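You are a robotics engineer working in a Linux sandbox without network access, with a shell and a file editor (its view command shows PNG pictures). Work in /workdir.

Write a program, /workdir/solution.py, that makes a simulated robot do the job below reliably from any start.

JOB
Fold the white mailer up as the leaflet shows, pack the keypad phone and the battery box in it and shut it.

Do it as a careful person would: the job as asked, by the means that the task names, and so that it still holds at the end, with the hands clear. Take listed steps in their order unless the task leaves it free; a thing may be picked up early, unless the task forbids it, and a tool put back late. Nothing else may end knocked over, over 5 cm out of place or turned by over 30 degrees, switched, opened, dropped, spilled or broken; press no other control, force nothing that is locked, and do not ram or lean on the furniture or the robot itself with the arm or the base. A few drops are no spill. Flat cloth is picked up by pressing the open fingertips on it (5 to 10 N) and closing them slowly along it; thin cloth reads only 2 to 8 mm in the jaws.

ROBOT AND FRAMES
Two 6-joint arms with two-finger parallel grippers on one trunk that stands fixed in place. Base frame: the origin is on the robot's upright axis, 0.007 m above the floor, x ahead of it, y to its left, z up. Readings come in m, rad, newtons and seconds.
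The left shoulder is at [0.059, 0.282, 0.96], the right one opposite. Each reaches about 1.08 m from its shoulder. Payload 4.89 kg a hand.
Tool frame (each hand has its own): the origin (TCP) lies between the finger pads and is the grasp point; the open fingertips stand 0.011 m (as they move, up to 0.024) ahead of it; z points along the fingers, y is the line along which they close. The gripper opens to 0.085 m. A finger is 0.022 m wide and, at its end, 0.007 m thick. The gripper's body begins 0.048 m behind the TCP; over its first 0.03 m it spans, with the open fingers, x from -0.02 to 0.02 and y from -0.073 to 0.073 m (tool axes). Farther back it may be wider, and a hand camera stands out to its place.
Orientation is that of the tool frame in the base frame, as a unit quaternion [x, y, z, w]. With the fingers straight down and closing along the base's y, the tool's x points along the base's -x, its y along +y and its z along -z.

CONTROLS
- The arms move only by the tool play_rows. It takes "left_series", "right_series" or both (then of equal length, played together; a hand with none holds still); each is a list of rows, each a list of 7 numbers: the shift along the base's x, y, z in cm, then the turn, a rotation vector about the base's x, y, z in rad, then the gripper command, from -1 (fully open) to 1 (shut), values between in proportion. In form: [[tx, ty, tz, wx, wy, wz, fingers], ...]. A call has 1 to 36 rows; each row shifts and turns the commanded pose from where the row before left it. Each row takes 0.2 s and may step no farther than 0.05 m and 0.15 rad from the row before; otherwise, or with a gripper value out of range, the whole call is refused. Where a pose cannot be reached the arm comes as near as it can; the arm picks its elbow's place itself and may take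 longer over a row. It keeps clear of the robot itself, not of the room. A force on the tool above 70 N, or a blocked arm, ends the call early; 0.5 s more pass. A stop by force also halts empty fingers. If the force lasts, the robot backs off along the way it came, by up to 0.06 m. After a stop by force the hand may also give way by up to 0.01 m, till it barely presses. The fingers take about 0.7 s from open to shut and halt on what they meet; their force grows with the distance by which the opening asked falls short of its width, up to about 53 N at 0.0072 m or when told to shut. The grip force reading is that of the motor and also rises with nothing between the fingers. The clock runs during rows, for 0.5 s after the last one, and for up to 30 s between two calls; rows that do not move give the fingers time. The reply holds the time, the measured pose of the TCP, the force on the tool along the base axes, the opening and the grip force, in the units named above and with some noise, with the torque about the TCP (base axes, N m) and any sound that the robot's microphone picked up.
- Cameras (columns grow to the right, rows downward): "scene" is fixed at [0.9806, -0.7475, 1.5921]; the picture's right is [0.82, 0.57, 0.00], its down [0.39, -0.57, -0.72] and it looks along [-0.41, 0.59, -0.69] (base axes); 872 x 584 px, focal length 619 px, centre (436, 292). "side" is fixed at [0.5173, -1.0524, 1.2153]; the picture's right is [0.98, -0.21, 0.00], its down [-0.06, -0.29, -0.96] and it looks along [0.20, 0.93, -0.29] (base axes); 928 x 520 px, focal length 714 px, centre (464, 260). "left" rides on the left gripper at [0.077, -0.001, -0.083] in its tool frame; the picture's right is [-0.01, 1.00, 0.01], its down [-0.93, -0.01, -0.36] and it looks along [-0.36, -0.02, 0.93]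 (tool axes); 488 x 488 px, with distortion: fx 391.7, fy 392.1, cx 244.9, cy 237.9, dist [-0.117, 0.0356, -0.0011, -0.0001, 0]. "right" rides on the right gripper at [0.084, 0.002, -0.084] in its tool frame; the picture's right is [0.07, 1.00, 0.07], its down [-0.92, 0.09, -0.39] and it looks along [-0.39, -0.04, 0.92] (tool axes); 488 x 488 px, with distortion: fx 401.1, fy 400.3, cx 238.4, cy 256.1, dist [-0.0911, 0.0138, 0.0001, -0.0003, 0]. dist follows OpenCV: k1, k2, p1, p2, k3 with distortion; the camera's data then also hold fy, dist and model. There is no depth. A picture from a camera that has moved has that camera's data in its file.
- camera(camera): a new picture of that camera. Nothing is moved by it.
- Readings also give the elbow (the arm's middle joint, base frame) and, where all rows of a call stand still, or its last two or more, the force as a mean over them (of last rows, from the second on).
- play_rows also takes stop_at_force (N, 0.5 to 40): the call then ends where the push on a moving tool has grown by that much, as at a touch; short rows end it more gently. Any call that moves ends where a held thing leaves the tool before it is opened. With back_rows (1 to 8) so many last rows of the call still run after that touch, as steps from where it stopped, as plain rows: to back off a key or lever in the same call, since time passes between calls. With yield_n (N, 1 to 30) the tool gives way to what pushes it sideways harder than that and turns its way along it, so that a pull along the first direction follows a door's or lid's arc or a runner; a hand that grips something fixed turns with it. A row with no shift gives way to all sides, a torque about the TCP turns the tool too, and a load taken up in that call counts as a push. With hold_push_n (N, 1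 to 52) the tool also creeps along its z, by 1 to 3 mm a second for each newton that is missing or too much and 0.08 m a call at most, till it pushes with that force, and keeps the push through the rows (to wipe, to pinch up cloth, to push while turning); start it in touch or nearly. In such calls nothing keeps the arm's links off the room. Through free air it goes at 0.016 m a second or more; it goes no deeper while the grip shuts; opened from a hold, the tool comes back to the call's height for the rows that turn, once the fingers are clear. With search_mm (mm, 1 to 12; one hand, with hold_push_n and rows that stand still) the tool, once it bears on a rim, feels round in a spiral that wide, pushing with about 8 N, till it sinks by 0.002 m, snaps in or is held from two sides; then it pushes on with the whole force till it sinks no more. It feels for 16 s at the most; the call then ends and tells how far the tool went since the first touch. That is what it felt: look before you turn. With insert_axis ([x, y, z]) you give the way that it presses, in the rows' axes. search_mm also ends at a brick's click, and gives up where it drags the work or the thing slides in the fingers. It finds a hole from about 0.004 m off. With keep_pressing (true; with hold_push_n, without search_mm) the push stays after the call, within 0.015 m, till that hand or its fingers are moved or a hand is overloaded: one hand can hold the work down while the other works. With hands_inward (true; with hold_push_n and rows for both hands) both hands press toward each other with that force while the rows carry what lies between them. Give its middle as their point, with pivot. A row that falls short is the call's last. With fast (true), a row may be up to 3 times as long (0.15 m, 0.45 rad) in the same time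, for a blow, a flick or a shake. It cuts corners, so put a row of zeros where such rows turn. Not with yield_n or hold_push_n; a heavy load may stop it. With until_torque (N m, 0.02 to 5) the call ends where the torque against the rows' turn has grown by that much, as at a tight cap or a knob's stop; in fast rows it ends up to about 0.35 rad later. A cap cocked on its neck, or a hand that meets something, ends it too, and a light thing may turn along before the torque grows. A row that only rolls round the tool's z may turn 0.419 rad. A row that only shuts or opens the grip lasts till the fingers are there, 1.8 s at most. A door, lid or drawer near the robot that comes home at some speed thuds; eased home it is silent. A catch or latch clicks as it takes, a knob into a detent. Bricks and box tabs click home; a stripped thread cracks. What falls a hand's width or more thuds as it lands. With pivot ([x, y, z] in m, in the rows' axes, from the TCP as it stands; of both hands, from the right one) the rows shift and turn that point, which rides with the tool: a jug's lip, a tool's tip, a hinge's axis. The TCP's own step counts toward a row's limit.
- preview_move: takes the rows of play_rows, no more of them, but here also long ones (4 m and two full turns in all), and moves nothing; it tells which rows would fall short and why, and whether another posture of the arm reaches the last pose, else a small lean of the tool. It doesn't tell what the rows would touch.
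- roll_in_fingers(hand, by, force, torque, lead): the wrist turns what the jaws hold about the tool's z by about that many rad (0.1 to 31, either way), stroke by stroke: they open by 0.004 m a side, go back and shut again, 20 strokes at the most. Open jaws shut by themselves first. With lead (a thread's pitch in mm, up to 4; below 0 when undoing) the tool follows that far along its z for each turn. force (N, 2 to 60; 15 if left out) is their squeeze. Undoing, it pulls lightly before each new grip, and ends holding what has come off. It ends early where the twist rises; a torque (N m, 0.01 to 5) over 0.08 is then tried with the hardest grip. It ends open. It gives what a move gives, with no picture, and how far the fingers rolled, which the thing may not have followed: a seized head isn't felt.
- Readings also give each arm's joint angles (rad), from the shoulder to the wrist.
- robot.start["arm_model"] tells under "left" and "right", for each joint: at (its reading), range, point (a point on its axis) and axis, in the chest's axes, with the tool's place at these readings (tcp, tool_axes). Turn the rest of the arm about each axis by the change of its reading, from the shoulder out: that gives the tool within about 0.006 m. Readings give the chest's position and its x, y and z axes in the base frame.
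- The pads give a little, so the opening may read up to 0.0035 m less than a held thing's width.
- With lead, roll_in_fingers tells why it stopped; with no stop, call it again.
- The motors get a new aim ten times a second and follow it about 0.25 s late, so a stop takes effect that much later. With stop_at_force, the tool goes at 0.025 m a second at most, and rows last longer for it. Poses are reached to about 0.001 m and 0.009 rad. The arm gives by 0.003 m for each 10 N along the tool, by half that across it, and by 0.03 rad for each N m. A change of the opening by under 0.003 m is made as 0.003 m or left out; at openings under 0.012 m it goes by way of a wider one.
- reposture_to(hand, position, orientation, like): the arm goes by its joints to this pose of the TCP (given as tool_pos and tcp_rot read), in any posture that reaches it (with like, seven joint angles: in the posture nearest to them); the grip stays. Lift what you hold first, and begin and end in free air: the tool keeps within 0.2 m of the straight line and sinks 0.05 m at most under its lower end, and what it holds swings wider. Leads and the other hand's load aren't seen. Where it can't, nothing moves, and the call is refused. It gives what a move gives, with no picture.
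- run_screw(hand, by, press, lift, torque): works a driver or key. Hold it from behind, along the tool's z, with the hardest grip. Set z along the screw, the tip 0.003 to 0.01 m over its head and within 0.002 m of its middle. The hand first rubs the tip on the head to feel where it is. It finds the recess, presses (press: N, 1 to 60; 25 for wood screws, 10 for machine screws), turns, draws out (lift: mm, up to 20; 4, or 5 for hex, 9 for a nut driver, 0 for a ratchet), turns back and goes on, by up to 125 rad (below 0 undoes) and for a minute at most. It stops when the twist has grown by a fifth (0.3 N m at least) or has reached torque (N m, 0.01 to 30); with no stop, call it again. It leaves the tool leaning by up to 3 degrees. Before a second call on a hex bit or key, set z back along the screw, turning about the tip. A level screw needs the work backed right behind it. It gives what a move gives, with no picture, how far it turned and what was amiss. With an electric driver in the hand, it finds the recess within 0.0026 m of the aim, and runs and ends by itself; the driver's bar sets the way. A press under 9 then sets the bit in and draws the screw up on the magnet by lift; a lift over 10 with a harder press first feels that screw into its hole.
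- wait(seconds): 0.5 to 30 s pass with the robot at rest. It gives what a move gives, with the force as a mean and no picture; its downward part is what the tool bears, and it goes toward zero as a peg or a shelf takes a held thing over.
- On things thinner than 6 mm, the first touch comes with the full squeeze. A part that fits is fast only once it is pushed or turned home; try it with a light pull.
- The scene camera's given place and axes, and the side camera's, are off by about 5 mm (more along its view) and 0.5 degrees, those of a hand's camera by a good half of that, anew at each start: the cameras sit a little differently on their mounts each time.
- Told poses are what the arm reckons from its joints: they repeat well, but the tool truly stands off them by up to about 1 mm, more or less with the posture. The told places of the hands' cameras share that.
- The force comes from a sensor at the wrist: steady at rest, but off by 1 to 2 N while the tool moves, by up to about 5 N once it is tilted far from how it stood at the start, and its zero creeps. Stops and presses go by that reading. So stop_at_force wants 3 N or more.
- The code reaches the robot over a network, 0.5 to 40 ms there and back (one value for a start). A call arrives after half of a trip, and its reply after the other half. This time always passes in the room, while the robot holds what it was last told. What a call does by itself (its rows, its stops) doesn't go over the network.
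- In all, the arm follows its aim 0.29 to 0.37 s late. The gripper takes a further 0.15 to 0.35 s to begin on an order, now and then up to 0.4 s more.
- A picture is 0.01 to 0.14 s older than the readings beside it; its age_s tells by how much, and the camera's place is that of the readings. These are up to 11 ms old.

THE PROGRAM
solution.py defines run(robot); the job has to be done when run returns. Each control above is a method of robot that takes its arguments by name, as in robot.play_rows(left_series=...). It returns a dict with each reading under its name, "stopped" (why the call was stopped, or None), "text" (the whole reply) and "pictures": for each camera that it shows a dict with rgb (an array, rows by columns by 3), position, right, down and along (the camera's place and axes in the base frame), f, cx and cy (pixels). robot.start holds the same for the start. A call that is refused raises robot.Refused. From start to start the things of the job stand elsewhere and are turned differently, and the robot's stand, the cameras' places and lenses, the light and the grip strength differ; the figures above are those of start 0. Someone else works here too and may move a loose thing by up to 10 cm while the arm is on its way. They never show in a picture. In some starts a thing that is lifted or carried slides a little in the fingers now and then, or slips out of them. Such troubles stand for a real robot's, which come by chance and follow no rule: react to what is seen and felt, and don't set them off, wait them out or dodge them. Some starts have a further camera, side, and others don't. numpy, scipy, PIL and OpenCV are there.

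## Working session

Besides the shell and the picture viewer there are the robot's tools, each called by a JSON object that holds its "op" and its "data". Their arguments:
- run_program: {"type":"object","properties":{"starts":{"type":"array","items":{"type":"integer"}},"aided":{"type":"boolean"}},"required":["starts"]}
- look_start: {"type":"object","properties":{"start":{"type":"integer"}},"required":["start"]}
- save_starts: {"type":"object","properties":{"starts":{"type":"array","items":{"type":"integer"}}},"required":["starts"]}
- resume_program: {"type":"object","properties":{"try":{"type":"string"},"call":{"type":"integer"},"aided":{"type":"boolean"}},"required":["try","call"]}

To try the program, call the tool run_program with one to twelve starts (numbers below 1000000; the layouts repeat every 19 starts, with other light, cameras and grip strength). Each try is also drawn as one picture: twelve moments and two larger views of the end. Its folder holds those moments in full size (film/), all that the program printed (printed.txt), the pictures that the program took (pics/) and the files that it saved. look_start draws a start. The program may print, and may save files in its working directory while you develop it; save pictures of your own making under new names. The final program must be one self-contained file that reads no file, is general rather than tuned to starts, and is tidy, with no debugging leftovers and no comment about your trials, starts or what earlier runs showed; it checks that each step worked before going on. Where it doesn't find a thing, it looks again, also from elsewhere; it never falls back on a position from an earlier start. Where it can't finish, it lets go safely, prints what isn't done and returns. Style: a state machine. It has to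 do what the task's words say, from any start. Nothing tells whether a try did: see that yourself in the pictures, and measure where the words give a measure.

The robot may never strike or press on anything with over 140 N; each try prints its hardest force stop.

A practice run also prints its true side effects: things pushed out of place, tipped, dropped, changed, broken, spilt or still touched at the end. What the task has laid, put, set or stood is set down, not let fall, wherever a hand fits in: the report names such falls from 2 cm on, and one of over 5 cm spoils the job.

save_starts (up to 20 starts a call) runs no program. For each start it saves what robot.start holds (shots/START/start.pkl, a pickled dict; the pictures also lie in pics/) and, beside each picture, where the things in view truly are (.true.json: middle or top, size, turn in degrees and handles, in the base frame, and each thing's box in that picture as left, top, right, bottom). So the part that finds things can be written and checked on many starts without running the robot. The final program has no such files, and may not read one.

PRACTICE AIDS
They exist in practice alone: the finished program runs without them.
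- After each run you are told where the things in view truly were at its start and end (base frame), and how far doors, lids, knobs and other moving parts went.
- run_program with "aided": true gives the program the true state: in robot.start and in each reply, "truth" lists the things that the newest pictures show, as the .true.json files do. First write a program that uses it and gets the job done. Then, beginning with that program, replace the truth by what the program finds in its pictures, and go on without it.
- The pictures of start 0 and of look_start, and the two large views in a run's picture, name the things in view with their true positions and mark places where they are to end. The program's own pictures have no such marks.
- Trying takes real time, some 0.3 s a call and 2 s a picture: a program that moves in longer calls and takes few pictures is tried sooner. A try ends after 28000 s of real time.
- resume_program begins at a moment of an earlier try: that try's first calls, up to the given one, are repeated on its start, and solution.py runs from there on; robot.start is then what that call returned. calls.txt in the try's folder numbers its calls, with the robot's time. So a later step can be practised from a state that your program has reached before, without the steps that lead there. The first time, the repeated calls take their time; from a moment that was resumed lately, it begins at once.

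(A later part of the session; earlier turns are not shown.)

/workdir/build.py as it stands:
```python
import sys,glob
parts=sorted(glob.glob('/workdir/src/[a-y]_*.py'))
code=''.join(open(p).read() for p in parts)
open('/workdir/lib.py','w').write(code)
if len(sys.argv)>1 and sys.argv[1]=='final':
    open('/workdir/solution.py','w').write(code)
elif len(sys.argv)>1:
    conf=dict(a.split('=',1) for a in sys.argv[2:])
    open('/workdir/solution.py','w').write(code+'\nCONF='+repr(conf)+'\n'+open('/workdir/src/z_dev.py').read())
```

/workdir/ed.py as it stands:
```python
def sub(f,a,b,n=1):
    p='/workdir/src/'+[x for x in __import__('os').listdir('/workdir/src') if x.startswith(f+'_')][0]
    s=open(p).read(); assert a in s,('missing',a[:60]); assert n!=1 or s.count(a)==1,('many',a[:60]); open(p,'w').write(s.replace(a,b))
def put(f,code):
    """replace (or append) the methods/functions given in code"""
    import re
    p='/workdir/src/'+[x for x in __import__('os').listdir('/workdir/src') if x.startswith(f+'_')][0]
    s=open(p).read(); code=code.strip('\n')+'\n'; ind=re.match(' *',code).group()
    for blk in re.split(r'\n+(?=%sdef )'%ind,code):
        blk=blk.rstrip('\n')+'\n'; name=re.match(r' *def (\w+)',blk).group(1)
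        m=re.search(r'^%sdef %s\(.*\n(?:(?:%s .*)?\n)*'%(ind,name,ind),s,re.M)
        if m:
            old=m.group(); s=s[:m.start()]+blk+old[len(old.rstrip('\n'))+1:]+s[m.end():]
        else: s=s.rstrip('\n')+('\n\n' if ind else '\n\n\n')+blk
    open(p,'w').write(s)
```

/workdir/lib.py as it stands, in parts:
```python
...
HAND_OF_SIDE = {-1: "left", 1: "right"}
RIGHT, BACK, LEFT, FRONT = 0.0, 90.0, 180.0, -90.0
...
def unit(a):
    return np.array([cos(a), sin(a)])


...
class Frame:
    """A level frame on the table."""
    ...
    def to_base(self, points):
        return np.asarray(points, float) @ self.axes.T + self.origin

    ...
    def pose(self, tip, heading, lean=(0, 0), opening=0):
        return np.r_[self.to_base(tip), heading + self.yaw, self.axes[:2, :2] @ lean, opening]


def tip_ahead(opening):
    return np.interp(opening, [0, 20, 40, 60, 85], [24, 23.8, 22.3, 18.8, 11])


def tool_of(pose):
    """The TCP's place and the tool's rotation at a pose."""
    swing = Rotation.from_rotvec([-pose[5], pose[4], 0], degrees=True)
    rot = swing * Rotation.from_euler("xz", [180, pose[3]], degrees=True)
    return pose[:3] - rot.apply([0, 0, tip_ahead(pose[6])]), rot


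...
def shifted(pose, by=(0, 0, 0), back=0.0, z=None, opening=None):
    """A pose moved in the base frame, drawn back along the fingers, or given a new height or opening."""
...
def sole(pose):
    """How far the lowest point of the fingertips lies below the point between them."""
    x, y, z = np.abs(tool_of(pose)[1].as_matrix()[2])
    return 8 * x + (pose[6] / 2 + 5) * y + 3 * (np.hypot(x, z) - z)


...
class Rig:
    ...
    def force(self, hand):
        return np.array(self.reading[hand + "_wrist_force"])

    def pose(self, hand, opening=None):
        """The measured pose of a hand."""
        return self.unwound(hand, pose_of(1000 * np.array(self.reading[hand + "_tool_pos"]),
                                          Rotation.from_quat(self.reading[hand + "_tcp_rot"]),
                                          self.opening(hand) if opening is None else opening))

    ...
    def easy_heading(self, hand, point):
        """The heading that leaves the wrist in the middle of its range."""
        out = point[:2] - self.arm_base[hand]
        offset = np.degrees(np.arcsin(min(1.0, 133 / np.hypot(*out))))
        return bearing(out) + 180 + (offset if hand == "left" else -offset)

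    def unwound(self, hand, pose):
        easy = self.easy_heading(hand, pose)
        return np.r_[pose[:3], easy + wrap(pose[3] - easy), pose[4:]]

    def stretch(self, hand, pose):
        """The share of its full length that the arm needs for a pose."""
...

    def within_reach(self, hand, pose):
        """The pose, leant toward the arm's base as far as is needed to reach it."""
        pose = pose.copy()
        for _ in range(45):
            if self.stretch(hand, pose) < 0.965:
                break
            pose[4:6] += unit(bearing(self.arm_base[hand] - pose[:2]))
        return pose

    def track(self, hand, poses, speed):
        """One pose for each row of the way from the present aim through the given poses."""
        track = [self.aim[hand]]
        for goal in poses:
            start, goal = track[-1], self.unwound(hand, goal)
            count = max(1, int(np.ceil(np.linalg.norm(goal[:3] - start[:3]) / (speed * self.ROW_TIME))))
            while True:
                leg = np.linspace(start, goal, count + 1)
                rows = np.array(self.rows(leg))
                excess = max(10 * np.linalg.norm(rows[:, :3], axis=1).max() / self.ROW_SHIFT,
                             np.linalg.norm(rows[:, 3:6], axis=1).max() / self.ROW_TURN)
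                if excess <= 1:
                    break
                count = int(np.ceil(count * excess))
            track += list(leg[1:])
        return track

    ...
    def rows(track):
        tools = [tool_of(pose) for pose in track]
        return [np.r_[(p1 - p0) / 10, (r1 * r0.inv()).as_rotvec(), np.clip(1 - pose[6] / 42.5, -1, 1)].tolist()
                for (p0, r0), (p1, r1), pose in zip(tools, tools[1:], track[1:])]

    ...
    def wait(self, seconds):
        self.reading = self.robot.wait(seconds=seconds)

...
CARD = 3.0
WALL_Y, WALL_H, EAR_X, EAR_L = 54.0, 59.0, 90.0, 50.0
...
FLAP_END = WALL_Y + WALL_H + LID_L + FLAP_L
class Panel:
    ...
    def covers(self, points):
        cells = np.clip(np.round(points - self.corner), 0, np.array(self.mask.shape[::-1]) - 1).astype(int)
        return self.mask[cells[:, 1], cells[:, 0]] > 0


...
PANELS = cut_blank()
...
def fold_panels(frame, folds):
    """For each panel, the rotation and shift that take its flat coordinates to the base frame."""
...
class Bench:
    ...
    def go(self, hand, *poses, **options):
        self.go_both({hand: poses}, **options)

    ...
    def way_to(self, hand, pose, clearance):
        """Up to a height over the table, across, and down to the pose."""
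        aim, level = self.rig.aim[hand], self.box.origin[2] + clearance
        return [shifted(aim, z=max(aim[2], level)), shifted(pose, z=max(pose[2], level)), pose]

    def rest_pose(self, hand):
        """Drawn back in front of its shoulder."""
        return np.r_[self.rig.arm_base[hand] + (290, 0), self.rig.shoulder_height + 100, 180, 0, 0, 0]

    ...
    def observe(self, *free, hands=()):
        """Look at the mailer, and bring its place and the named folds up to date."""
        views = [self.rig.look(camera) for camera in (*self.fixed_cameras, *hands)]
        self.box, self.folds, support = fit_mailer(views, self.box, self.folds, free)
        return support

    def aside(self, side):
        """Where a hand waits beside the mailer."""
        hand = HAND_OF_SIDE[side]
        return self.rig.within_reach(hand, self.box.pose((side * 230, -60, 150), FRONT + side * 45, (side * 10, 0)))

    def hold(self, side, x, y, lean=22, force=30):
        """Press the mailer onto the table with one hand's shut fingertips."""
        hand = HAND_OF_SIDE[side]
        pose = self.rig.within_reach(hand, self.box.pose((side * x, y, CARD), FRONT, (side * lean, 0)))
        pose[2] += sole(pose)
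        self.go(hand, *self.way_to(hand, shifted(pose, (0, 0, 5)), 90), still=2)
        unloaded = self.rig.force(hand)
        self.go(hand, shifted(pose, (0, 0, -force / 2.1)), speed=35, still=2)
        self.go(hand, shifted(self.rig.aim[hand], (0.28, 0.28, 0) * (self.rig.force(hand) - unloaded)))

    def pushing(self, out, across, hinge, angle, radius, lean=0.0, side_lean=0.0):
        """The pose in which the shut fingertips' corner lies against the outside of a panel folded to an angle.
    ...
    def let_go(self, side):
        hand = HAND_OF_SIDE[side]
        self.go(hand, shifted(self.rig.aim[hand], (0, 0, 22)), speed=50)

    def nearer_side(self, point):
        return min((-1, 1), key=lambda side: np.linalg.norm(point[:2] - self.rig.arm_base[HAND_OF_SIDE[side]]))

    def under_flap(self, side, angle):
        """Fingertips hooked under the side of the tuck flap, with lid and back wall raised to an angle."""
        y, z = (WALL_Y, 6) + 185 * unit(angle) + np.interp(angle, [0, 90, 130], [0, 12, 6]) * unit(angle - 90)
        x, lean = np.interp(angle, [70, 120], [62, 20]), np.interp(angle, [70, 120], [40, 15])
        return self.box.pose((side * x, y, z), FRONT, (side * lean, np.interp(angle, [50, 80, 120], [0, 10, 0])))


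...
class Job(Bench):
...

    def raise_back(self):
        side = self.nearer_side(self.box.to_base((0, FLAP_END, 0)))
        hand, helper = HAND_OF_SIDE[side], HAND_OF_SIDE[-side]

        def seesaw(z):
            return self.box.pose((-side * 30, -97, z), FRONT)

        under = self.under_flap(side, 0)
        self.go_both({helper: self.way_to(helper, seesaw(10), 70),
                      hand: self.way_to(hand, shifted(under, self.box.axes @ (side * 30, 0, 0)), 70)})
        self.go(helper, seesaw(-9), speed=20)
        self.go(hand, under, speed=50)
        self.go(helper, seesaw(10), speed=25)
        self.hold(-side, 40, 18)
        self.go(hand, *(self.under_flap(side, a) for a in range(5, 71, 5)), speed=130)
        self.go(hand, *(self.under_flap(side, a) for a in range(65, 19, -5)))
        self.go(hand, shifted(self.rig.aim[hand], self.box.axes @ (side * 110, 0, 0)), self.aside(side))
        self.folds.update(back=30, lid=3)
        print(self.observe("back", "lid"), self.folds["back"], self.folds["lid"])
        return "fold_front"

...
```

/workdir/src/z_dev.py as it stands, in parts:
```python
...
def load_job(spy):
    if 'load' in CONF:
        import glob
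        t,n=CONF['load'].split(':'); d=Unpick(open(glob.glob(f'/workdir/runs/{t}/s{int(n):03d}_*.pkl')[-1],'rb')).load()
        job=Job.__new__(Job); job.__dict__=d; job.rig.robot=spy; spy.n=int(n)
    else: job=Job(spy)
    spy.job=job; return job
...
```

```bash
cd /workdir && cat > /tmp/e.py <<'E'
from ed import *
sub('f','def hold(self, side, x, y, lean=22, force=30):','def hold(self, side, x, y, lean=22, force=30, turn=0):')
sub('f','self.box.pose((side * x, y, CARD), FRONT, (side * lean, 0))','self.box.pose((side * x, y, CARD), FRONT + side * turn, (side * lean, 0))')
put('g','''
    def raise_back(self):
        side = self.nearer_side(self.box.to_base((0, FLAP_END, 0)))
        hand = HAND_OF_SIDE[-side]
        self.hold(side, 30, 84, lean=15, turn=70)
        way = [self.pushing(FRONT, -side * 30, (-WALL_Y, CARD / 2), a, 157, 35, -side * 8) for a in np.linspace(-8, 66, 12)]
        outside = shifted(way[0], self.box.axes @ (0, -20, 0))
        self.go(hand, *self.way_to(hand, outside, 90), way[0])
        self.go(hand, *way, speed=100)
        self.rig.wait(3)
        self.go(hand, *way[-2:4:-1], speed=100)
        self.go(hand, shifted(self.rig.aim[hand], self.box.axes @ (0, -40, 0)))
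        self.go(hand, *self.way_to(hand, self.aside(-side), 190))
        self.go(HAND_OF_SIDE[side], shifted(self.rig.aim[HAND_OF_SIDE[side]], (0, 0, 60)), speed=50)
        self.folds.update(back=36)
        self.go(HAND_OF_SIDE[side], *self.way_to(HAND_OF_SIDE[side], self.aside(side), 190))
        print(self.observe("back", "lid"), self.folds["back"], self.folds["lid"])
        return "fold_front"
''')
E
PYTHONPATH=. python3 /tmp/e.py; python3 build.py dev load=020_start15:45 until=fold_front
```

```text
(no output)
```

{"op": "resume_program", "data": {"try": "020_start15", "call": 45, "aided": true}}

```text
start 15: the program ran to its end; ended at 87 s after 4 calls; force stops 0; side effects: mailer back is still touched; mailer hangs over the edge; picture: runs/022_start15/film.png
truly, at the start (base frame, m): white mailer middle [0.719, 0.017, 0.75], turned 120.0 degrees; keypad phone middle [0.768, -0.261, 0.757], turned 57.0 degrees; white mailer inside top [0.715, 0.015, 0.751], turned 120.0 degrees; battery box middle [0.491, 0.265, 0.757], turned -75.0 degrees; white mailer right inner wall middle [0.625, 0.18, 0.75], turned to 0.0 degrees (shut 90.0, open 0.0); white mailer right wall top middle [0.641, 0.152, 0.75], turned to 0.0 degrees (shut 90.0, open 0.0); white mailer right outer wall middle [0.658, 0.124, 0.75], turned to -0.0 degrees (shut 90.0, open 0.0); white mailer right front ear middle [0.734, 0.157, 0.75], turned to -0.0 degrees (shut 90.0, open 0.0); white mailer right back ear middle [0.591, 0.075, 0.75], turned to 0.0 degrees (shut 90.0, open 0.0); white mailer tuck flap middle [0.507, -0.104, 0.75], turned to -0.0 degrees (shut 90.0, open 0.0); white mailer left lid wing middle [0.626, -0.155, 0.75], turned to 0.0 degrees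 (shut 90.0, open 0.0); white mailer lid middle [0.575, -0.065, 0.75], turned to -0.0 degrees (shut 90.0, open 0.0); white mailer right lid wing middle [0.523, 0.025, 0.75], turned to 0.0 degrees (shut 90.0, open 0.0); white mailer left back ear middle [0.704, -0.122, 0.75], turned to 0.0 degrees (shut 90.0, open 0.0); white mailer back wall middle [0.646, -0.024, 0.75], turned to -0.0 degrees (shut 90.0, open 0.0); white mailer front wall middle [0.791, 0.058, 0.75], turned to 0.0 degrees (shut 90.0, open 0.0)
truly, at the end (base frame, m): white mailer middle [0.492, -0.092, 0.75], turned -60.0 degrees; keypad phone middle [0.768, -0.261, 0.757], turned 57.0 degrees; white mailer inside top [0.495, -0.09, 0.752], turned -60.0 degrees; battery box middle [0.491, 0.265, 0.757], turned -75.0 degrees; white mailer back wall middle [0.564, -0.05, 0.75], turned to -0.0 degrees (shut 90.0, open 0.0); white mailer left back ear middle [0.506, 0.048, 0.75], turned to 0.3 degrees (shut 90.0, open 0.0); white mailer lid middle [0.635, -0.009, 0.75], turned to 0.0 degrees (shut 90.0, open 0.0); white mailer left lid wing middle [0.584, 0.081, 0.75], turned to 0.2 degrees (shut 90.0, open 0.0); white mailer left outer wall middle [0.43, 0.015, 0.75], turned to 0.0 degrees (shut 90.0, open 0.0); white mailer left wall top middle [0.414, 0.043, 0.75], turned to 0.1 degrees (shut 90.0, open 0.0); white mailer front wall middle [0.42, -0.134, 0.75], turned to -0.1 degrees (shut 90.0, open 0.0); white mailer right back ear middle [0.62, -0.149, 0.75], turned to 0.4 degrees (shut 90.0, open 0.0); white mailer right front ear middle [0.478, -0.231, 0.75], turned to -0.6 degrees (shut 90.0, open 0.0); white mailer right lid wing middle [0.687, -0.098, 0.75], turned to 0.1 degrees (shut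 90.0, open 0.0); white mailer tuck flap middle [0.703, 0.03, 0.75], turned to 0.0 degrees (shut 90.0, open 0.0); white mailer left inner wall middle [0.398, 0.071, 0.75], turned to 0.0 degrees (shut 90.0, open 0.0)
truly, parts that move: white mailer right inner wall turns from 90 (shut) to 0 (open) degrees: 0 at the start, 0 to 0 on the way, 0 at the end; white mailer right wall top turns from 90 (shut) to 0 (open) degrees: 0 at the start, 0 to 0 on the way, 0 at the end; white mailer right outer wall turns from 90 (shut) to 0 (open) degrees: -0 at the start, -0 to -0 on the way, 0 at the end; white mailer right front ear turns from 90 (shut) to 0 (open) degrees: -0 at the start, -0.6 to -0 on the way, -0.6 at the end; white mailer right back ear turns from 90 (shut) to 0 (open) degrees: 0 at the start, 0 to 0.4 on the way, 0.4 at the end; white mailer tuck flap turns from 90 (shut) to 0 (open) degrees: -0 at the start, -0 to -0 on the way, 0 at the end; white mailer left lid wing turns from 90 (shut) to 0 (open) degrees: 0 at the start, 0 to 0.2 on the way, 0.2 at the end; white mailer lid turns from 90 (shut) to 0 (open) degrees: -0 at the start, -0 to -0 on the way, 0 at the end
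```

```bash
cd /workdir && ./lg
```

```text
/workdir/runs/022_start15
begin 15:22:57
== raise_back
#46 t82 hold L(-30,84,10) e(0,0,0) F(-1,-1,1) box(0,1,2 0/0)
#47 t84 hold L(-30,84,5) e(0,0,14) F(-7,-5,32)
#48 t84 hold L(-30,84,5) e(2,1,14) F(-4,-3,32)
#49 t87 raise_back lF(-3,-1,31) R(43,-137,106) e(0,0,0) F(-2,-1,3) rfe=-1 right hand out of reach, approached as far as the arm can: row 8 (row 8: the arm would meet the robot's body; short by 0.023 m and 0.052 rad)
go_both:724 < go:720 < raise_back:903 < advance:811 < run:1008 Trouble('a hand did not get through: out of reach')
real 10 15:23:07
```

```bash
cd /workdir && cat > exp.py <<'E'
def experiment(spy):
    import re
    j=load_job(spy); rig=j.rig; hand='right'
    j.go('left',*j.way_to('left',j.rest_pose('left'),200)); j.go('left',shifted(rig.aim['left'],(0,250,0)))
    first=True
    for d in (-20,20,50,70):
      for lean,ld in ((0,0),(20,180),(35,180),(35,120),(35,-120)):
        out=[]
        for z in (-30,110):
            mk=lambda r: np.r_[rig.arm_base[hand]+r*unit(d),748+z,d+180,lean*unit(d+ld),0]
            rs=np.arange(600,190,-14)
            tr=[rig.aim[hand]]+[rig.unwound(hand,p) for p in [shifted(mk(600),z=1060)]+[mk(r) for r in rs]]
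            r=spy.preview_move(right_series=rig.rows(tr))
            if first: print(r['text'][:700]); first=False
            m=re.search(r'row (\d+): ([^;]*)',r['text'])
            if m:
                k=int(m.group(1)); out.append(f"z{z}: r{rs[max(k-2,0)]} s{rig.stretch(hand,tr[k]):.2f} {m.group(2)[:45]}")
            else: out.append('ok '+r['text'][:80])
        print(d,lean,ld,*out,sep=' | ')
E
python3 build.py dev load=020_start15:45 exp=exp.py
```

```text
(no output)
```

{"op": "resume_program", "data": {"try": "020_start15", "call": 45}}

```text
start 15: the program ran to its end; ended at 85 s after 42 calls; force stops 0; side effects: mailer hangs over the edge; picture: runs/023_start15/film.png
truly, at the start (base frame, m): white mailer middle [0.719, 0.017, 0.75], turned 120.0 degrees; keypad phone middle [0.768, -0.261, 0.757], turned 57.0 degrees; white mailer inside top [0.715, 0.015, 0.751], turned 120.0 degrees; battery box middle [0.491, 0.265, 0.757], turned -75.0 degrees; white mailer right inner wall middle [0.625, 0.18, 0.75], turned to 0.0 degrees (shut 90.0, open 0.0); white mailer right wall top middle [0.641, 0.152, 0.75], turned to 0.0 degrees (shut 90.0, open 0.0); white mailer right outer wall middle [0.658, 0.124, 0.75], turned to -0.0 degrees (shut 90.0, open 0.0); white mailer right front ear middle [0.734, 0.157, 0.75], turned to -0.0 degrees (shut 90.0, open 0.0); white mailer right back ear middle [0.591, 0.075, 0.75], turned to 0.0 degrees (shut 90.0, open 0.0); white mailer tuck flap middle [0.507, -0.104, 0.75], turned to -0.0 degrees (shut 90.0, open 0.0); white mailer left lid wing middle [0.626, -0.155, 0.75], turned to 0.0 degrees (shut 90.0, open 0.0); white mailer lid middle [0.575, -0.065, 0.75], turned to -0.0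 degrees (shut 90.0, open 0.0); white mailer right lid wing middle [0.523, 0.025, 0.75], turned to 0.0 degrees (shut 90.0, open 0.0); white mailer left back ear middle [0.704, -0.122, 0.75], turned to 0.0 degrees (shut 90.0, open 0.0); white mailer back wall middle [0.646, -0.024, 0.75], turned to -0.0 degrees (shut 90.0, open 0.0); white mailer front wall middle [0.791, 0.058, 0.75], turned to 0.0 degrees (shut 90.0, open 0.0)
truly, at the end (base frame, m): white mailer middle [0.492, -0.092, 0.75], turned -60.0 degrees; keypad phone middle [0.768, -0.261, 0.757], turned 57.0 degrees; white mailer inside top [0.495, -0.09, 0.751], turned -60.0 degrees; battery box middle [0.491, 0.265, 0.757], turned -75.0 degrees; white mailer right front ear middle [0.477, -0.231, 0.75], turned to -0.6 degrees (shut 90.0, open 0.0); white mailer right inner wall middle [0.586, -0.255, 0.75], turned to 0.0 degrees (shut 90.0, open 0.0); white mailer right wall top middle [0.57, -0.227, 0.75], turned to 0.0 degrees (shut 90.0, open 0.0); white mailer front wall middle [0.42, -0.134, 0.75], turned to -0.1 degrees (shut 90.0, open 0.0); white mailer right outer wall middle [0.553, -0.198, 0.75], turned to 0.0 degrees (shut 90.0, open 0.0)
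truly, parts that move: white mailer right inner wall turns from 90 (shut) to 0 (open) degrees: 0 at the start, 0 to 0 on the way, 0 at the end; white mailer right wall top turns from 90 (shut) to 0 (open) degrees: 0 at the start, 0 to 0 on the way, 0 at the end; white mailer right outer wall turns from 90 (shut) to 0 (open) degrees: -0 at the start, -0 to -0 on the way, 0 at the end; white mailer right front ear turns from 90 (shut) to 0 (open) degrees: -0 at the start, -0.6 to -0 on the way, -0.6 at the end; white mailer right back ear turns from 90 (shut) to 0 (open) degrees: 0 at the start, 0 to 0.4 on the way, 0.4 at the end; white mailer tuck flap turns from 90 (shut) to 0 (open) degrees: -0 at the start, -0 to -0 on the way, -0 at the end; white mailer left lid wing turns from 90 (shut) to 0 (open) degrees: 0 at the start, 0 to 0.2 on the way, 0.2 at the end; white mailer lid turns from 90 (shut) to 0 (open) degrees: -0 at the start, -0 to -0 on the way, 0 at the end
```

```bash
cd /workdir && ./lg
```

```text
/workdir/runs/023_start15
begin 15:28:36
#46 t82 experiment L(-515,132,312) e(0,-1,0) F(0,-1,-1)
#47 t84 experiment L(-732,258,312) e(-1,0,0) F(1,0,0)
right hand would fall short: row 25, 26, 27, 28, 29, 30, 31 (row 25: the arm would meet the robot's body; short by 0.004 m and 0.0 rad; no clear posture reaches the last pose from here; it does with the tool turned by [-0.105, 0.244, 0.0] rad about the base axes)
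-20 | 0 | 0 | z-30: r278 s0.18 the arm would meet the robot's body | ok every row is in reach
-20 | 20 | 180 | z-30: r362 s0.17 the arm would meet the robot's body | z110: r320 s0.18 the arm would meet the robot's body
-20 | 35 | 180 | z-30: r418 s0.20 the arm would meet the robot's body | z110: r404 s0.17 the arm would meet the robot's body
-20 | 35 | 120 | z-30: r306 s0.18 the arm would meet the robot's body | z110: r292 s0.18 the arm would meet the robot's body
-20 | 35 | -120 | z-30: r306 s0.17 the arm would meet the robot's body | z110: r250 s0.22 the arm would meet the robot's body
20 | 0 | 0 | z-30: r278 s0.18 the arm would meet the robot's body | ok every row is in reach
20 | 20 | 180 | z-30: r362 s0.17 the arm would meet the robot's body | z110: r320 s0.18 the arm would meet the robot's body
20 | 35 | 180 | z-30: r418 s0.20 the arm would meet the robot's body | z110: r404 s0.17 the arm would meet the robot's body
20 | 35 | 120 | z-30: r306 s0.18 the arm would meet the robot's body | z110: r292 s0.18 the arm would meet the robot's body
20 | 35 | -120 | z-30: r306 s0.17 the arm would meet the robot's body | z110: r250 s0.22 the arm would meet the robot's body
50 | 0 | 0 | z-30: r264 s0.16 the arm would meet the robot's body | ok every row is in reach
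50 | 20 | 180 | z-30: r362 s0.17 the arm would meet the robot's body | z110: r320 s0.18 the arm would meet the robot's body
50 | 35 | 180 | z-30: r418 s0.20 the arm would meet the robot's body | z110: r404 s0.17 the arm would meet the robot's body
50 | 35 | 120 | z-30: r362 s0.24 the arm would meet the robot's body | z110: r278 s0.17 the arm would meet the robot's body
50 | 35 | -120 | z-30: r306 s0.17 the arm would meet the robot's body | z110: r250 s0.22 the arm would meet the robot's body
70 | 0 | 0 | z-30: r460 s0.42 the arm would meet the robot's body | ok every row is in reach
70 | 20 | 180 | z-30: r502 s0.36 the arm would meet the robot's body | z110: r320 s0.18 the arm would meet the robot's body
70 | 35 | 180 | z-30: r530 s0.34 the arm would meet the robot's body | z110: r404 s0.17 the arm would meet the robot's body
70 | 35 | 120 | z-30: r600 s0.53 the arm would meet the robot's body | z110: r292 s0.18 the arm would meet the robot's body
70 | 35 | -120 | z-30: r348 s0.21 the arm would meet the robot's body | z110: r250 s0.22 the arm would meet the robot's body
real 14 15:28:50
```

```bash
cd /workdir; cat > /tmp/e.py <<'E'
from ed import *
put('a','''
    def within_reach(self, hand, pose):
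        """The pose, leant toward the arm's base or away from it as far as is needed to reach it."""
        pose = pose.copy()
        for _ in range(90):
            stretch = self.stretch(hand, pose)
            if 0.225 < stretch < 0.965:
                break
            pose[4:6] += 0.5 * np.sign(stretch - 0.5) * unit(self.easy_heading(hand, pose))
        return pose
''')
sub('a','start, goal = track[-1], self.unwound(hand, goal)','start, goal = track[-1], self.unwound(hand, self.within_reach(hand, goal))')
E
PYTHONPATH=. python3 /tmp/e.py; python3 build.py dev load=020_start15:45 until=ears
```

```text
(no output)
```

{"op": "resume_program", "data": {"try": "020_start15", "call": 45, "aided": true}}

```text
start 15: the program ran to its end; ended at 158 s after 34 calls; force stops 0; side effects: none; picture: runs/024_start15/film.png
truly, at the start (base frame, m): white mailer middle [0.719, 0.017, 0.75], turned 120.0 degrees; keypad phone middle [0.768, -0.261, 0.757], turned 57.0 degrees; white mailer inside top [0.715, 0.015, 0.751], turned 120.0 degrees; battery box middle [0.491, 0.265, 0.757], turned -75.0 degrees; white mailer right inner wall middle [0.625, 0.18, 0.75], turned to 0.0 degrees (shut 90.0, open 0.0); white mailer right wall top middle [0.641, 0.152, 0.75], turned to 0.0 degrees (shut 90.0, open 0.0); white mailer right outer wall middle [0.658, 0.124, 0.75], turned to -0.0 degrees (shut 90.0, open 0.0); white mailer right front ear middle [0.734, 0.157, 0.75], turned to -0.0 degrees (shut 90.0, open 0.0); white mailer right back ear middle [0.591, 0.075, 0.75], turned to 0.0 degrees (shut 90.0, open 0.0); white mailer tuck flap middle [0.507, -0.104, 0.75], turned to -0.0 degrees (shut 90.0, open 0.0); white mailer left lid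 wing middle [0.626, -0.155, 0.75], turned to 0.0 degrees (shut 90.0, open 0.0); white mailer lid middle [0.575, -0.065, 0.75], turned to -0.0 degrees (shut 90.0, open 0.0); white mailer right lid wing middle [0.523, 0.025, 0.75], turned to 0.0 degrees (shut 90.0, open 0.0); white mailer left back ear middle [0.704, -0.122, 0.75], turned to 0.0 degrees (shut 90.0, open 0.0); white mailer back wall middle [0.646, -0.024, 0.75], turned to -0.0 degrees (shut 90.0, open 0.0); white mailer front wall middle [0.791, 0.058, 0.75], turned to 0.0 degrees (shut 90.0, open 0.0)
truly, at the end (base frame, m): white mailer middle [0.562, -0.063, 0.75], turned -67.0 degrees; keypad phone middle [0.768, -0.261, 0.757], turned 57.0 degrees; white mailer inside top [0.566, -0.061, 0.752], turned -67.0 degrees; battery box middle [0.491, 0.265, 0.757], turned -75.0 degrees; white mailer right inner wall middle [0.635, -0.236, 0.75], turned to 0.3 degrees (shut 90.0, open 0.0); white mailer left front ear middle [0.443, 0.011, 0.751], turned to 0.2 degrees (shut 90.0, open 0.0); white mailer right front ear middle [0.531, -0.199, 0.751], turned to 0.3 degrees (shut 90.0, open 0.0); white mailer right wall top middle [0.623, -0.206, 0.75], turned to -0.4 degrees (shut 90.0, open 0.0); white mailer right outer wall middle [0.61, -0.176, 0.75], turned to 0.0 degrees (shut 90.0, open 0.0); white mailer left inner wall middle [0.49, 0.111, 0.751], turned to 0.0 degrees (shut 90.0, open 0.0); white mailer left wall top middle [0.502, 0.081, 0.751], turned to 0.1 degrees (shut 90.0, open 0.0); white mailer left outer wall middle [0.515, 0.051, 0.75], turned to 0.5 degrees (shut 90.0, open 0.0); white mailer right back ear middle [0.679, -0.137, 0.763], turned to 0.3 degrees (shut 90.0, open 0.0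); white mailer front wall middle [0.486, -0.095, 0.751], turned to 1.2 degrees (shut 90.0, open 0.0); white mailer left back ear middle [0.591, 0.073, 0.763], turned to 0.1 degrees (shut 90.0, open 0.0); white mailer right lid wing middle [0.744, -0.099, 0.802], turned to 0.3 degrees (shut 90.0, open 0.0)
truly, parts that move: white mailer right inner wall turns from 90 (shut) to 0 (open) degrees: 0 at the start, -0.3 to 0.5 on the way, 0.3 at the end; white mailer right wall top turns from 90 (shut) to 0 (open) degrees: 0 at the start, -0.4 to 0 on the way, -0.4 at the end; white mailer right outer wall turns from 90 (shut) to 0 (open) degrees: -0 at the start, -0.1 to 3.1 on the way, 0 at the end; white mailer right front ear turns from 90 (shut) to 0 (open) degrees: -0 at the start, -0.6 to 0.4 on the way, 0.3 at the end; white mailer right back ear turns from 90 (shut) to 0 (open) degrees: 0 at the start, 0 to 0.4 on the way, 0.3 at the end; white mailer tuck flap turns from 90 (shut) to 0 (open) degrees: -0 at the start, -0 to -0 on the way, -0 at the end; white mailer left lid wing turns from 90 (shut) to 0 (open) degrees: 0 at the start, 0 to 0.2 on the way, 0.2 at the end; white mailer lid turns from 90 (shut) to 0 (open) degrees: -0 at the start, -0 to 0.3 on the way, 0.1 at the end
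```

```bash
cd /workdir && ./lg
```

```text
/workdir/runs/024_start15 s058_fold_front s065_fold_back s079_ears
begin 15:29:15
== raise_back
#46 t82 hold L(-30,83,10) e(0,-1,0) F(-1,-1,1) box(0,1,2 0/0)
#47 t84 hold L(-30,83,5) e(0,-1,14) F(-7,-5,32)
#48 t84 hold L(-30,84,5) e(2,1,14) F(-1,-3,32)
#49 t88 raise_back lF(-1,-4,32) R(30,-107,-32) e(0,-1,0) F(-1,-1,3) rfe=-1
#50 t91 raise_back lF(-1,-3,33) R(30,-20,137) e(0,-1,1) F(-1,-1,3) box(1,31,51 0/64) F=6 B=64 lbe=-2 lo=3 ro=2
#51 t94 wait lF(-1,-3,33)
#52 t96 raise_back lF(-1,-3,32) R(30,-94,58) e(0,0,0) F(-1,0,3) box(0,8,29 0/29) F=1 B=29 lbe=0 ro=3
#53 t97 raise_back lF(-1,-2,31) R(30,-136,59) e(0,-1,1) F(-1,0,2) box(1,7,28 0/29) B=29
#54 t100 raise_back lF(-1,-1,32) R(230,-60,151) e(0,0,1) F(-1,0,0) box(1,7,28 0/28) B=28 lo=4
#55 t102 raise_back L(-32,82,51) e(0,-1,0) F(0,-1,0) box(-3,6,28 0/28) lo=1
#56 t104 raise_back L(-230,-61,150) e(0,-1,0) F(0,-1,0) ro=1
0.15517241379310345 30.307221070803173 8.490371152612271
== fold_front
#59 t108 fold_front L(-45,-103,-32) e(0,-1,0) F(-2,-2,-2) box(-5,5,28 0/28)
#60 t111 fold_front L(-44,-23,28) e(1,-1,1) F(-1,-1,0) box(8,82,27 -8/28) B=29
#61 t118 wait box(9,82,29 -8/30)
#62 t120 fold_front L(-45,-89,37) e(0,-1,1) F(-2,-1,-1)
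#63 t123 fold_front L(-230,-62,150) e(0,-2,0) F(0,-1,0)
0.05585106382978723 87.18017168667673
== fold_back
#66 t124 let_go R(221,-58,172) e(0,0,0) F(-1,0,0) box(2,85,29 -8/30)
#67 t127 hold R(174,10,10) e(-1,0,0) F(-1,1,0) box(1,79,2 -7/0) B=28 rfe=0 lo=0 ro=0
#68 t129 hold R(175,10,3) e(0,0,13) F(-6,-7,34)
#69 t130 hold R(175,10,3) e(1,2,13) F(-2,-1,32)
#70 t132 fold_back L(-63,228,67) e(-1,-1,1) F(-3,-2,1) rF(-3,0,32)
#71 t138 fold_back L(-20,-61,152) e(0,-1,1) F(-1,-1,1) rF(-2,-1,32)
#72 t140 fold_back L(9,21,30) e(-1,-1,1) F(0,0,1) rF(-2,-1,32)
#73 t147 wait rF(-2,-1,32)
#74 t151 fold_back L(-62,152,163) e(0,-1,1) F(-3,-3,0) rF(-2,-1,32)
#75 t154 fold_back L(-229,-60,150) e(1,0,0) F(0,0,0) rF(-2,2,32)
#76 t156 let_go R(174,7,12) e(0,0,0) F(-1,0,0) box(1,77,2 -7/0)
#77 t158 fold_back R(230,-60,151) e(0,0,1) F(-1,0,0)
0.04403409090909091 {'floor': 0.0, 'front': np.float64(91.9794522335213), 'back': np.float64(77.65512877194391), 'lid': np.float64(15.823264709583755), 'flap': 0.0, ('front ear', -1): 0.0, ('back ear', -1): 0.0, ('outer', -1): 0.0, ('top', -1): 0.0, ('inner', -1): 0.0, ('wing', -1): 0.0, ('front ear', 1): 0.0, ('back ear', 1): 0.0, ('outer', 1): 0.0, ('top', 1): 0.0, ('inner', 1): 0.0, ('wing', 1): 0.0}
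real 88 15:30:43
```

```bash
cd /workdir; cat > /tmp/e.py <<'E'
from ed import *
put('g','''
    def raise_back(self):
        side = self.lid_side = self.nearer_side(self.box.to_base((0, FLAP_END, 0)))
        hand = HAND_OF_SIDE[side]
        self.hold(-side, 30, 86, lean=15, turn=70)
        way = [self.pushing(FRONT, side * 30, (-WALL_Y, CARD / 2), a, 157, 35, side * 8) for a in np.linspace(-8, 70, 12)]
        self.go(hand, *self.way_to(hand, shifted(way[0], self.box.axes @ (0, -20, 0)), 90), way[0])
        self.go(hand, *way, speed=100, still=10)
        self.go(hand, *way[-2:4:-1], shifted(way[5], self.box.axes @ (0, -25, 0)), speed=100)
        self.let_go(-side)
        self.go(HAND_OF_SIDE[-side], *self.way_to(HAND_OF_SIDE[-side], self.aside(-side), 130))
        self.hold(side, 40, 18, clearance=130)
        self.folds.update(back=33)
        print(self.observe("back", "lid"), self.folds["back"], self.folds["lid"])
        return "fold_front"

    def fold_front(self):
        side = -self.lid_side
        hand = HAND_OF_SIDE[side]
        way = [self.pushing(FRONT, side * 45, (WALL_Y, CARD / 2), a, 50, np.interp(a, [30, 130], [35, 10]), side * 8)
               for a in np.linspace(-26, 148, 15)]
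        self.go(hand, *self.way_to(hand, shifted(way[0], self.box.axes @ (0, -20, 0)), 90), way[0])
        self.go(hand, *way, speed=60)
        self.rig.wait(6)
        self.go(hand, *way[-2:6:-1], speed=110)
        self.go(hand, *self.way_to(hand, self.aside(side), 120))
        self.folds["front"] = 85
        print(self.observe("front"), self.folds["front"])
        return "fold_back"

    def fold_back(self):
        side = self.lid_side
        hand = HAND_OF_SIDE[side]
        self.hold(-side, 175, 10)
        self.let_go(side)

        def at(a, r):
            return self.pushing(BACK, -side * 10, (WALL_Y, CARD / 2), a, r, 0, side * 8)

        rising = [self.under_flap(side, a) for a in range(20, 131, 10)]
        self.go(hand, *self.way_to(hand, self.aside(side), 120))
        self.go(hand, shifted(rising[0], self.box.axes @ (side * 110, 0, 0)), rising[0])
        self.go(hand, *rising, speed=150)
        self.go(hand, at(138, 150), at(141, 100), at(144, 52), at(148, 50), speed=110)
        self.rig.wait(6)
        self.go(hand, at(140, 52), at(135, 170), *rising[:3:-1], speed=170)
        self.go(hand, shifted(self.rig.aim[hand], self.box.axes @ (side * 130, 0, 0)), self.aside(side))
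        self.folds.update(back=83)
        print(self.observe("front", "back", "lid"), [self.folds[k] for k in ("front", "back", "lid")])
        return "ears"
''')
put('f','''
    def hold(self, side, x, y, lean=22, force=30, turn=0, clearance=90):
        """Press the mailer onto the table with one hand's shut fingertips."""
        hand = HAND_OF_SIDE[side]
        pose = self.rig.within_reach(hand, self.box.pose((side * x, y, CARD), FRONT + side * turn, (side * lean, 0)))
        pose[2] += sole(pose)
        self.go(hand, *self.way_to(hand, shifted(pose, (0, 0, 35)), clearance), still=2)
        unloaded = self.rig.force(hand)
        self.go(hand, shifted(pose, (0, 0, -force / 2.1)), speed=40, still=2)
        self.go(hand, shifted(self.rig.aim[hand], (0.28, 0.28, 0) * (self.rig.force(hand) - unloaded)))
''')
E
PYTHONPATH=. python3 /tmp/e.py; python3 build.py dev load=020_start15:45 until=ears
```

```text
(no output)
```

{"op": "resume_program", "data": {"try": "020_start15", "call": 45, "aided": true}}

```text
start 15: the program ran to its end; ended at 160 s after 33 calls; force stops 0; side effects: mailer right inner is still touched; mailer hangs over the edge; picture: runs/025_start15/film.png
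truly, at the start (base frame, m): white mailer middle [0.719, 0.017, 0.75], turned 120.0 degrees; keypad phone middle [0.768, -0.261, 0.757], turned 57.0 degrees; white mailer inside top [0.715, 0.015, 0.751], turned 120.0 degrees; battery box middle [0.491, 0.265, 0.757], turned -75.0 degrees; white mailer right inner wall middle [0.625, 0.18, 0.75], turned to 0.0 degrees (shut 90.0, open 0.0); white mailer right wall top middle [0.641, 0.152, 0.75], turned to 0.0 degrees (shut 90.0, open 0.0); white mailer right outer wall middle [0.658, 0.124, 0.75], turned to -0.0 degrees (shut 90.0, open 0.0); white mailer right front ear middle [0.734, 0.157, 0.75], turned to -0.0 degrees (shut 90.0, open 0.0); white mailer right back ear middle [0.591, 0.075, 0.75], turned to 0.0 degrees (shut 90.0, open 0.0); white mailer tuck flap middle [0.507, -0.104, 0.75], turned to -0.0 degrees (shut 90.0, open 0.0); white mailer left lid wing middle [0.626, -0.155, 0.75], turned to 0.0 degrees (shut 90.0, open 0.0); white mailer lid middle [0.575, -0.065, 0.75], turned to -0.0 degrees (shut 90.0, open 0.0); white mailer right lid wing middle [0.523, 0.025, 0.75], turned to 0.0 degrees (shut 90.0, open 0.0); white mailer left back ear middle [0.704, -0.122, 0.75], turned to 0.0 degrees (shut 90.0, open 0.0); white mailer back wall middle [0.646, -0.024, 0.75], turned to -0.0 degrees (shut 90.0, open 0.0); white mailer front wall middle [0.791, 0.058, 0.75], turned to 0.0 degrees (shut 90.0, open 0.0)
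truly, at the end (base frame, m): white mailer middle [0.49, -0.093, 0.75], turned -60.0 degrees; keypad phone middle [0.768, -0.261, 0.757], turned 57.0 degrees; white mailer inside top [0.493, -0.091, 0.752], turned -60.0 degrees; battery box middle [0.491, 0.265, 0.757], turned -75.0 degrees; white mailer right inner wall middle [0.585, -0.255, 0.75], turned to 0.4 degrees (shut 90.0, open 0.0); white mailer right wall top middle [0.569, -0.227, 0.75], turned to -0.4 degrees (shut 90.0, open 0.0); white mailer right outer wall middle [0.552, -0.199, 0.75], turned to 0.0 degrees (shut 90.0, open 0.0); white mailer right back ear middle [0.599, -0.16, 0.778], turned to -7.7 degrees (shut 90.0, open 0.0); white mailer right front ear middle [0.477, -0.232, 0.742], turned to -0.6 degrees (shut 90.0, open 0.0); white mailer right lid wing middle [0.597, -0.15, 0.862], turned to 0.2 degrees (shut 90.0, open 0.0); white mailer left inner wall middle [0.394, 0.069, 0.75], turned to 0.1 degrees (shut 90.0, open 0.0); white mailer left lid wing middle [0.492, 0.029, 0.861], turned to 0.2 degrees (shut 90.0, open 0.0); white mailer back wall middle [0.539, -0.064, 0.78], turned to 84.2 degrees (shut 90.0, open 0.0); white mailer left wall top middle [0.411, 0.041, 0.75], turned to 0.1 degrees (shut 90.0, open 0.0); white mailer front wall middle [0.419, -0.135, 0.742], turned to -15.0 degrees (shut 90.0, open 0.0); white mailer lid middle [0.545, -0.061, 0.861], turned to 1.4 degrees (shut 90.0, open 0.0)
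truly, parts that move: white mailer right inner wall turns from 90 (shut) to 0 (open) degrees: 0 at the start, 0 to 0.5 on the way, 0.4 at the end; white mailer right wall top turns from 90 (shut) to 0 (open) degrees: 0 at the start, -0.5 to 0 on the way, -0.4 at the end; white mailer right outer wall turns from 90 (shut) to 0 (open) degrees: -0 at the start, -0 to 2.7 on the way, 0 at the end; white mailer right front ear turns from 90 (shut) to 0 (open) degrees: -0 at the start, -0.6 to -0 on the way, -0.6 at the end; white mailer right back ear turns from 90 (shut) to 0 (open) degrees: 0 at the start, -20.4 to 0.4 on the way, -7.7 at the end; white mailer tuck flap turns from 90 (shut) to 0 (open) degrees: -0 at the start, -0 to 0.5 on the way, 0.5 at the end; white mailer left lid wing turns from 90 (shut) to 0 (open) degrees: 0 at the start, 0 to 0.2 on the way, 0.2 at the end; white mailer lid turns from 90 (shut) to 0 (open) degrees: -0 at the start, -0 to 6.9 on the way, 1.4 at the end
```

```bash
cd /workdir && ./lg
```

```text
/workdir/runs/025_start15 s058_fold_front s065_fold_back s078_ears
begin 15:31:28
== raise_back
#46 t82 hold R(30,86,41) e(0,0,0) F(-1,0,1) box(0,1,2 0/0)
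#47 t85 hold R(30,86,5) e(0,0,14) F(-3,-8,35)
#48 t86 hold R(30,87,5) e(1,3,14) F(-1,-5,34)
#49 t89 raise_back L(-31,-107,-31) e(-1,-1,0) F(-2,-2,-2) rF(-1,-4,34) rfe=-1
#50 t95 raise_back L(-31,-10,140) e(-1,-1,0) F(-3,-3,-2) rF(-1,-3,34) box(-1,35,52 0/68) F=5 B=68 lo=2 ro=2
#51 t97 raise_back L(-31,-118,63) e(-1,-1,0) F(-2,0,-2) rF(-1,-3,34) box(-1,9,31 0/32) F=1 B=32
#52 t98 let_go R(28,84,13) e(-1,1,0) F(-2,0,0) box(0,6,30 0/31) B=30 ro=1
#53 t101 raise_back R(230,-59,150) e(0,1,0) F(0,0,1) lo=1
#54 t104 hold L(-40,18,40) e(0,0,0) F(-1,-1,1)
#55 t106 hold L(-39,18,3) e(1,0,13) F(-8,-4,29) box(0,-2,2 0/0) B=29 ro=0
#56 t107 hold L(-40,18,3) e(2,1,13) F(-1,-2,29)
0.8249336870026526 28.255103239653323 0.6846450324688379
== fold_front
#59 t111 fold_front lF(0,-3,29) R(45,-104,-32) e(0,-2,0) F(0,-6,4) box(0,1,2 -0/0) F=-36
#60 t114 fold_front lF(-1,-3,29) R(44,-21,28) e(-1,1,0) F(-1,-1,1) F=-15 lo=1
#61 t121 wait lF(-1,-2,30)
#62 t123 fold_front lF(-1,-2,30) R(45,-88,37) e(0,0,0) F(-2,1,3)
#63 t126 fold_front lF(-2,-2,30) R(230,-60,151) e(0,0,1) F(0,1,0)
0.6835106382978723 84.22902962774033
== fold_back
#66 t129 hold lF(-2,-2,30) R(175,10,40) e(0,0,0) F(-1,1,1) box(0,0,2 -0/0)
#67 t131 hold lF(0,-1,28) R(175,10,3) e(0,0,13) F(-5,-9,35)
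#68 t132 hold lF(0,-1,28) R(175,10,3) e(1,2,13) F(-2,-1,32)
#69 t133 let_go L(-42,19,13) e(0,-1,0) F(-1,-1,0) rF(-2,-2,33)
#70 t136 fold_back L(-230,-60,150) e(0,0,0) F(0,-1,0) rF(-2,-2,33)
#71 t139 fold_back L(-62,228,67) e(0,0,0) F(-3,-2,1) rF(-3,-1,33) box(0,0,6 -0/2) B=30 ro=2
#72 t144 fold_back L(-20,-61,152) e(0,0,0) F(-1,0,1) rF(-2,-1,33) box(0,0,2 -0/0) B=126 L=7 rbe=-1 ro=0
#73 t147 fold_back L(11,19,38) e(1,-3,10) F(-2,-9,21) rF(-2,0,32) B=142 L=2 lbe=-10 rbe=-10
#74 t153 wait lF(0,0,8) rF(-2,-1,32) B=145 lbe=-20 rbe=-20
#75 t157 fold_back L(-62,153,163) e(0,0,0) F(-3,-2,1) rF(-2,-2,33) B=84 lbe=-8 rbe=-8
#76 t160 fold_back L(-231,-60,151) e(-1,0,1) F(-1,-1,0) rF(-3,-1,32)
0.4152202937249666 [np.float64(83.68899973027679), np.float64(84.04046272418861), np.float64(1.551954245333914)]
real 120 15:33:28
```

```bash
cd /workdir && cat > geo.py <<'E'
"""offline clearance checker: gripper vs panels (mailer frame)"""
from lib import *
np.set_printoptions(suppress=True,precision=1,linewidth=200)
O=Frame(0,0,0,0)
def profile(w):
    P={0:[(0,5),(5.9,6.5),(6,12),(36,12),(45,28),(88,61),(105,42),(118,38)],40:[(0,25),(5.9,26.5),(6,32),(36,32),(46,51),(97,67),(112,42),(118,38)],85:[(0,47.5),(5.9,49),(6,54.5),(36,54.5),(47,74),(103,68),(112,42),(118,38)]}
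    a,b=(0,40) if w<40 else (40,85); t=(w-a)/(b-a)
    out=(1-t)*np.array(P[a])+t*np.array(P[b])
    return np.vstack([out,[(118,-1),(np.interp(w,[0,85],[73,61]),-1),(np.interp(w,[0,85],[73,61]),12),(37,w/2),(0,w/2)]])
def sdpoly(p,V):
    a=V; e=np.roll(V,-1,0)-V; d=p[:,None]-a
    t=np.clip((d*e).sum(-1)/((e*e).sum(-1)+1e-9),0,1); dist=np.linalg.norm(d-t[...,None]*e,axis=-1).min(1)
    c=((a[:,1]>p[:,None,1])!=((a+e)[:,1]>p[:,None,1]))&(d[...,0]<e[:,0]*d[...,1]/(e[:,1]+1e-12))
    return np.where(c.sum(1)%2,-dist,dist)
def comb(*q):
    q=np.stack(q); return np.linalg.norm(np.maximum(q,0),axis=0)+np.minimum(q.max(0),0)
def sd(pose,pts):
    l=(pts-pose[:3])@tool_of(pose)[1].as_matrix(); x,y,h=l[:,0],np.abs(l[:,1]),-l[:,2]
    k=24-tip_ahead(pose[6]); H=h+k
    f=comb(sdpoly(np.c_[h,y],profile(pose[6])),np.abs(x)-np.interp(h,[36,38,59,61],[11,14,14,19.5]))
    body=comb(np.hypot(x,y)-38,118-H); box=comb(-57-x,x,y-22,105-H,H-148); cam=comb(x-100,-x,y-22,105-H,H-145)
    return np.min([f,body,box,cam],0),h
GR={n:(lambda g:g[p.covers(g)])(np.vstack([np.mgrid[-220:221:2,-114:272:2].reshape(2,-1).T.astype(float),p.points])) for n,p in PANELS.items()}
def nm(n): return n if isinstance(n,str) else n[0]+'-+'[n[1]>0]
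def check(pose,folds,lim=8):
    pl=fold_panels(O,folds); out={}
    for n in PANELS:
        rot,sh=pl[n]; pts=np.c_[GR[n],np.full(len(GR[n]),1.5)]@rot.T+sh
        d,h=sd(pose,pts); i=d.argmin()
        if d[i]-1.5<lim: out[n]=(d[i]-1.5,h[i])
    return out
def show(tag,pose,folds,lim=8):
    print(tag,pose,' '.join(f'{nm(n)}:{d:.0f}@h{h:.0f}' for n,(d,h) in check(pose,folds,lim).items()))
CL=np.mgrid[-60:102:5,-76:77:5,0:260:5].reshape(3,-1).T.astype(float)
def cloud(pose):
    pts=pose[:3]+(CL*(1,1,-1))@tool_of(pose)[1].as_matrix().T; return pts[sd(pose,pts)[0]<0.5]
def hands(a,b): return sd(a,cloud(b))[0].min()
E
cat > t1.py <<'E'
from geo import *
def ear_pose(side,end,a,r,lean,z=5.5):
    # end=-1 front, +1 back
    m=np.array([side,-end]); n=unit(a-90)
    p=O.pose((0,0,0),FRONT,(side*lean[0],lean[1]))
    off=1.5+3+8*abs(n[1])+5*abs(n[0])
    p[:2]=(np.array([EAR_X,-WALL_Y])+r*unit(a)+off*n)*m; p[2]=z+sole(p); return p
hold=O.pose((-50,-5,3),FRONT,(-22,0))
for a in range(0,161,20):
    p=ear_pose(1,-1,a,36,(np.interp(a,[0,60,110,160],[10,25,25,15]),np.interp(a,[0,160],[-12,8])))
    show(a,p,{'front':84,'back':84,('front ear',1):a})
print(hands(p,hold)); show('hold',hold,{'front':84,'back':84},20)
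for a in range(-20,161,20):
    p=ear_pose(1,1,a,np.interp(a,[20,90],[43,36]),(np.interp(a,[20,110,160],[42,28,15]),np.interp(a,[0,90,160],[0,-10,-16])))
    show(a,p,{'front':84,'back':84,('back ear',1):max(a,0),('front ear',1):90},12)
print(hands(p,hold))
E
python3 t1.py
```

```text
0 [126.  -66.5   8.1 -90.   10.  -12.    0. ] front ear+:-1@h0 outer+:6@h-7
20 [128.5 -54.6   8.1 -90.   15.   -9.5   0. ] front ear+:-2@h39 outer+:4@h-5
40 [126.5 -41.5   8.2 -90.   20.   -7.    0. ] front ear+:-1@h7 outer+:2@h-4
60 [119.1 -29.2   8.2 -90.   25.   -4.5   0. ] front ear+:-1@h6 outer+:2@h-3
80 [106.9 -20.4   7.9 -90.   25.   -2.    0. ] front ear+:-1@h5 outer+:2@h-3
100 [ 94.4 -16.7   7.7 -90.   25.    0.5   0. ] floor:4@h-6 front ear+:-0@h6 outer+:3@h-4
120 [ 83.1 -16.4   7.9 -90.   23.    3.    0. ] floor:2@h-3 front ear+:-0@h5 outer+:5@h-0
140 [ 71.3 -20.3   7.9 -90.   19.    5.5   0. ] floor:2@h-4 front ear+:-0@h5
160 [ 60.9 -28.8   7.9 -90.   15.    8.    0. ] floor:2@h-3 front ear+:1@h6
54.273759873505064
hold [-50.  -5.   3. -90. -22.   0.   0.] floor:-2@h0 lid:11@h103 wing-:10@h104
-20 [125.7  81.6   8.8 -90.   42.    0.    0. ] back ear+:11@h35 wing+:5@h79
0 [133.   66.5   8.8 -90.   42.    0.    0. ] back ear+:-3@h21 outer+:2@h3 top+:7@h7
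20 [135.1  52.2   9.1 -90.   42.   -2.2   0. ] back ear+:-2@h7 outer+:2@h3 top+:4@h6 inner+:10@h11
40 [130.3  38.2   9.2 -90.   38.9  -4.4   0. ] back ear+:-1@h6 outer+:2@h-3 top+:8@h8
60 [120.6  26.6   9.3 -90.   35.8  -6.7   0. ] back ear+:-1@h6 outer+:2@h-3
80 [107.1  19.4   9.4 -90.   32.7  -8.9   0. ] floor:11@h-12 back ear+:-0@h6 outer+:2@h-3
100 [ 94.4  16.7   9.4 -90.   29.6 -10.9   0. ] floor:4@h-5 front ear+:7@h17 back ear+:1@h5 outer+:2@h-3 wing+:12@h102
120 [ 83.1  16.4   9.4 -90.   25.4 -12.6   0. ] floor:2@h-3 front ear+:0@h43 back ear+:1@h5 outer+:4@h1
140 [ 71.3  20.3   9.2 -90.   20.2 -14.3   0. ] floor:2@h-3 front ear+:2@h49 back ear+:2@h5 outer+:10@h4
160 [ 60.9  28.8   9.1 -90.   15.  -16.    0. ] floor:2@h-3 lid:11@h101 front ear+:9@h54 back ear+:2@h-2 wing+:9@h101
53.669018882237786
```

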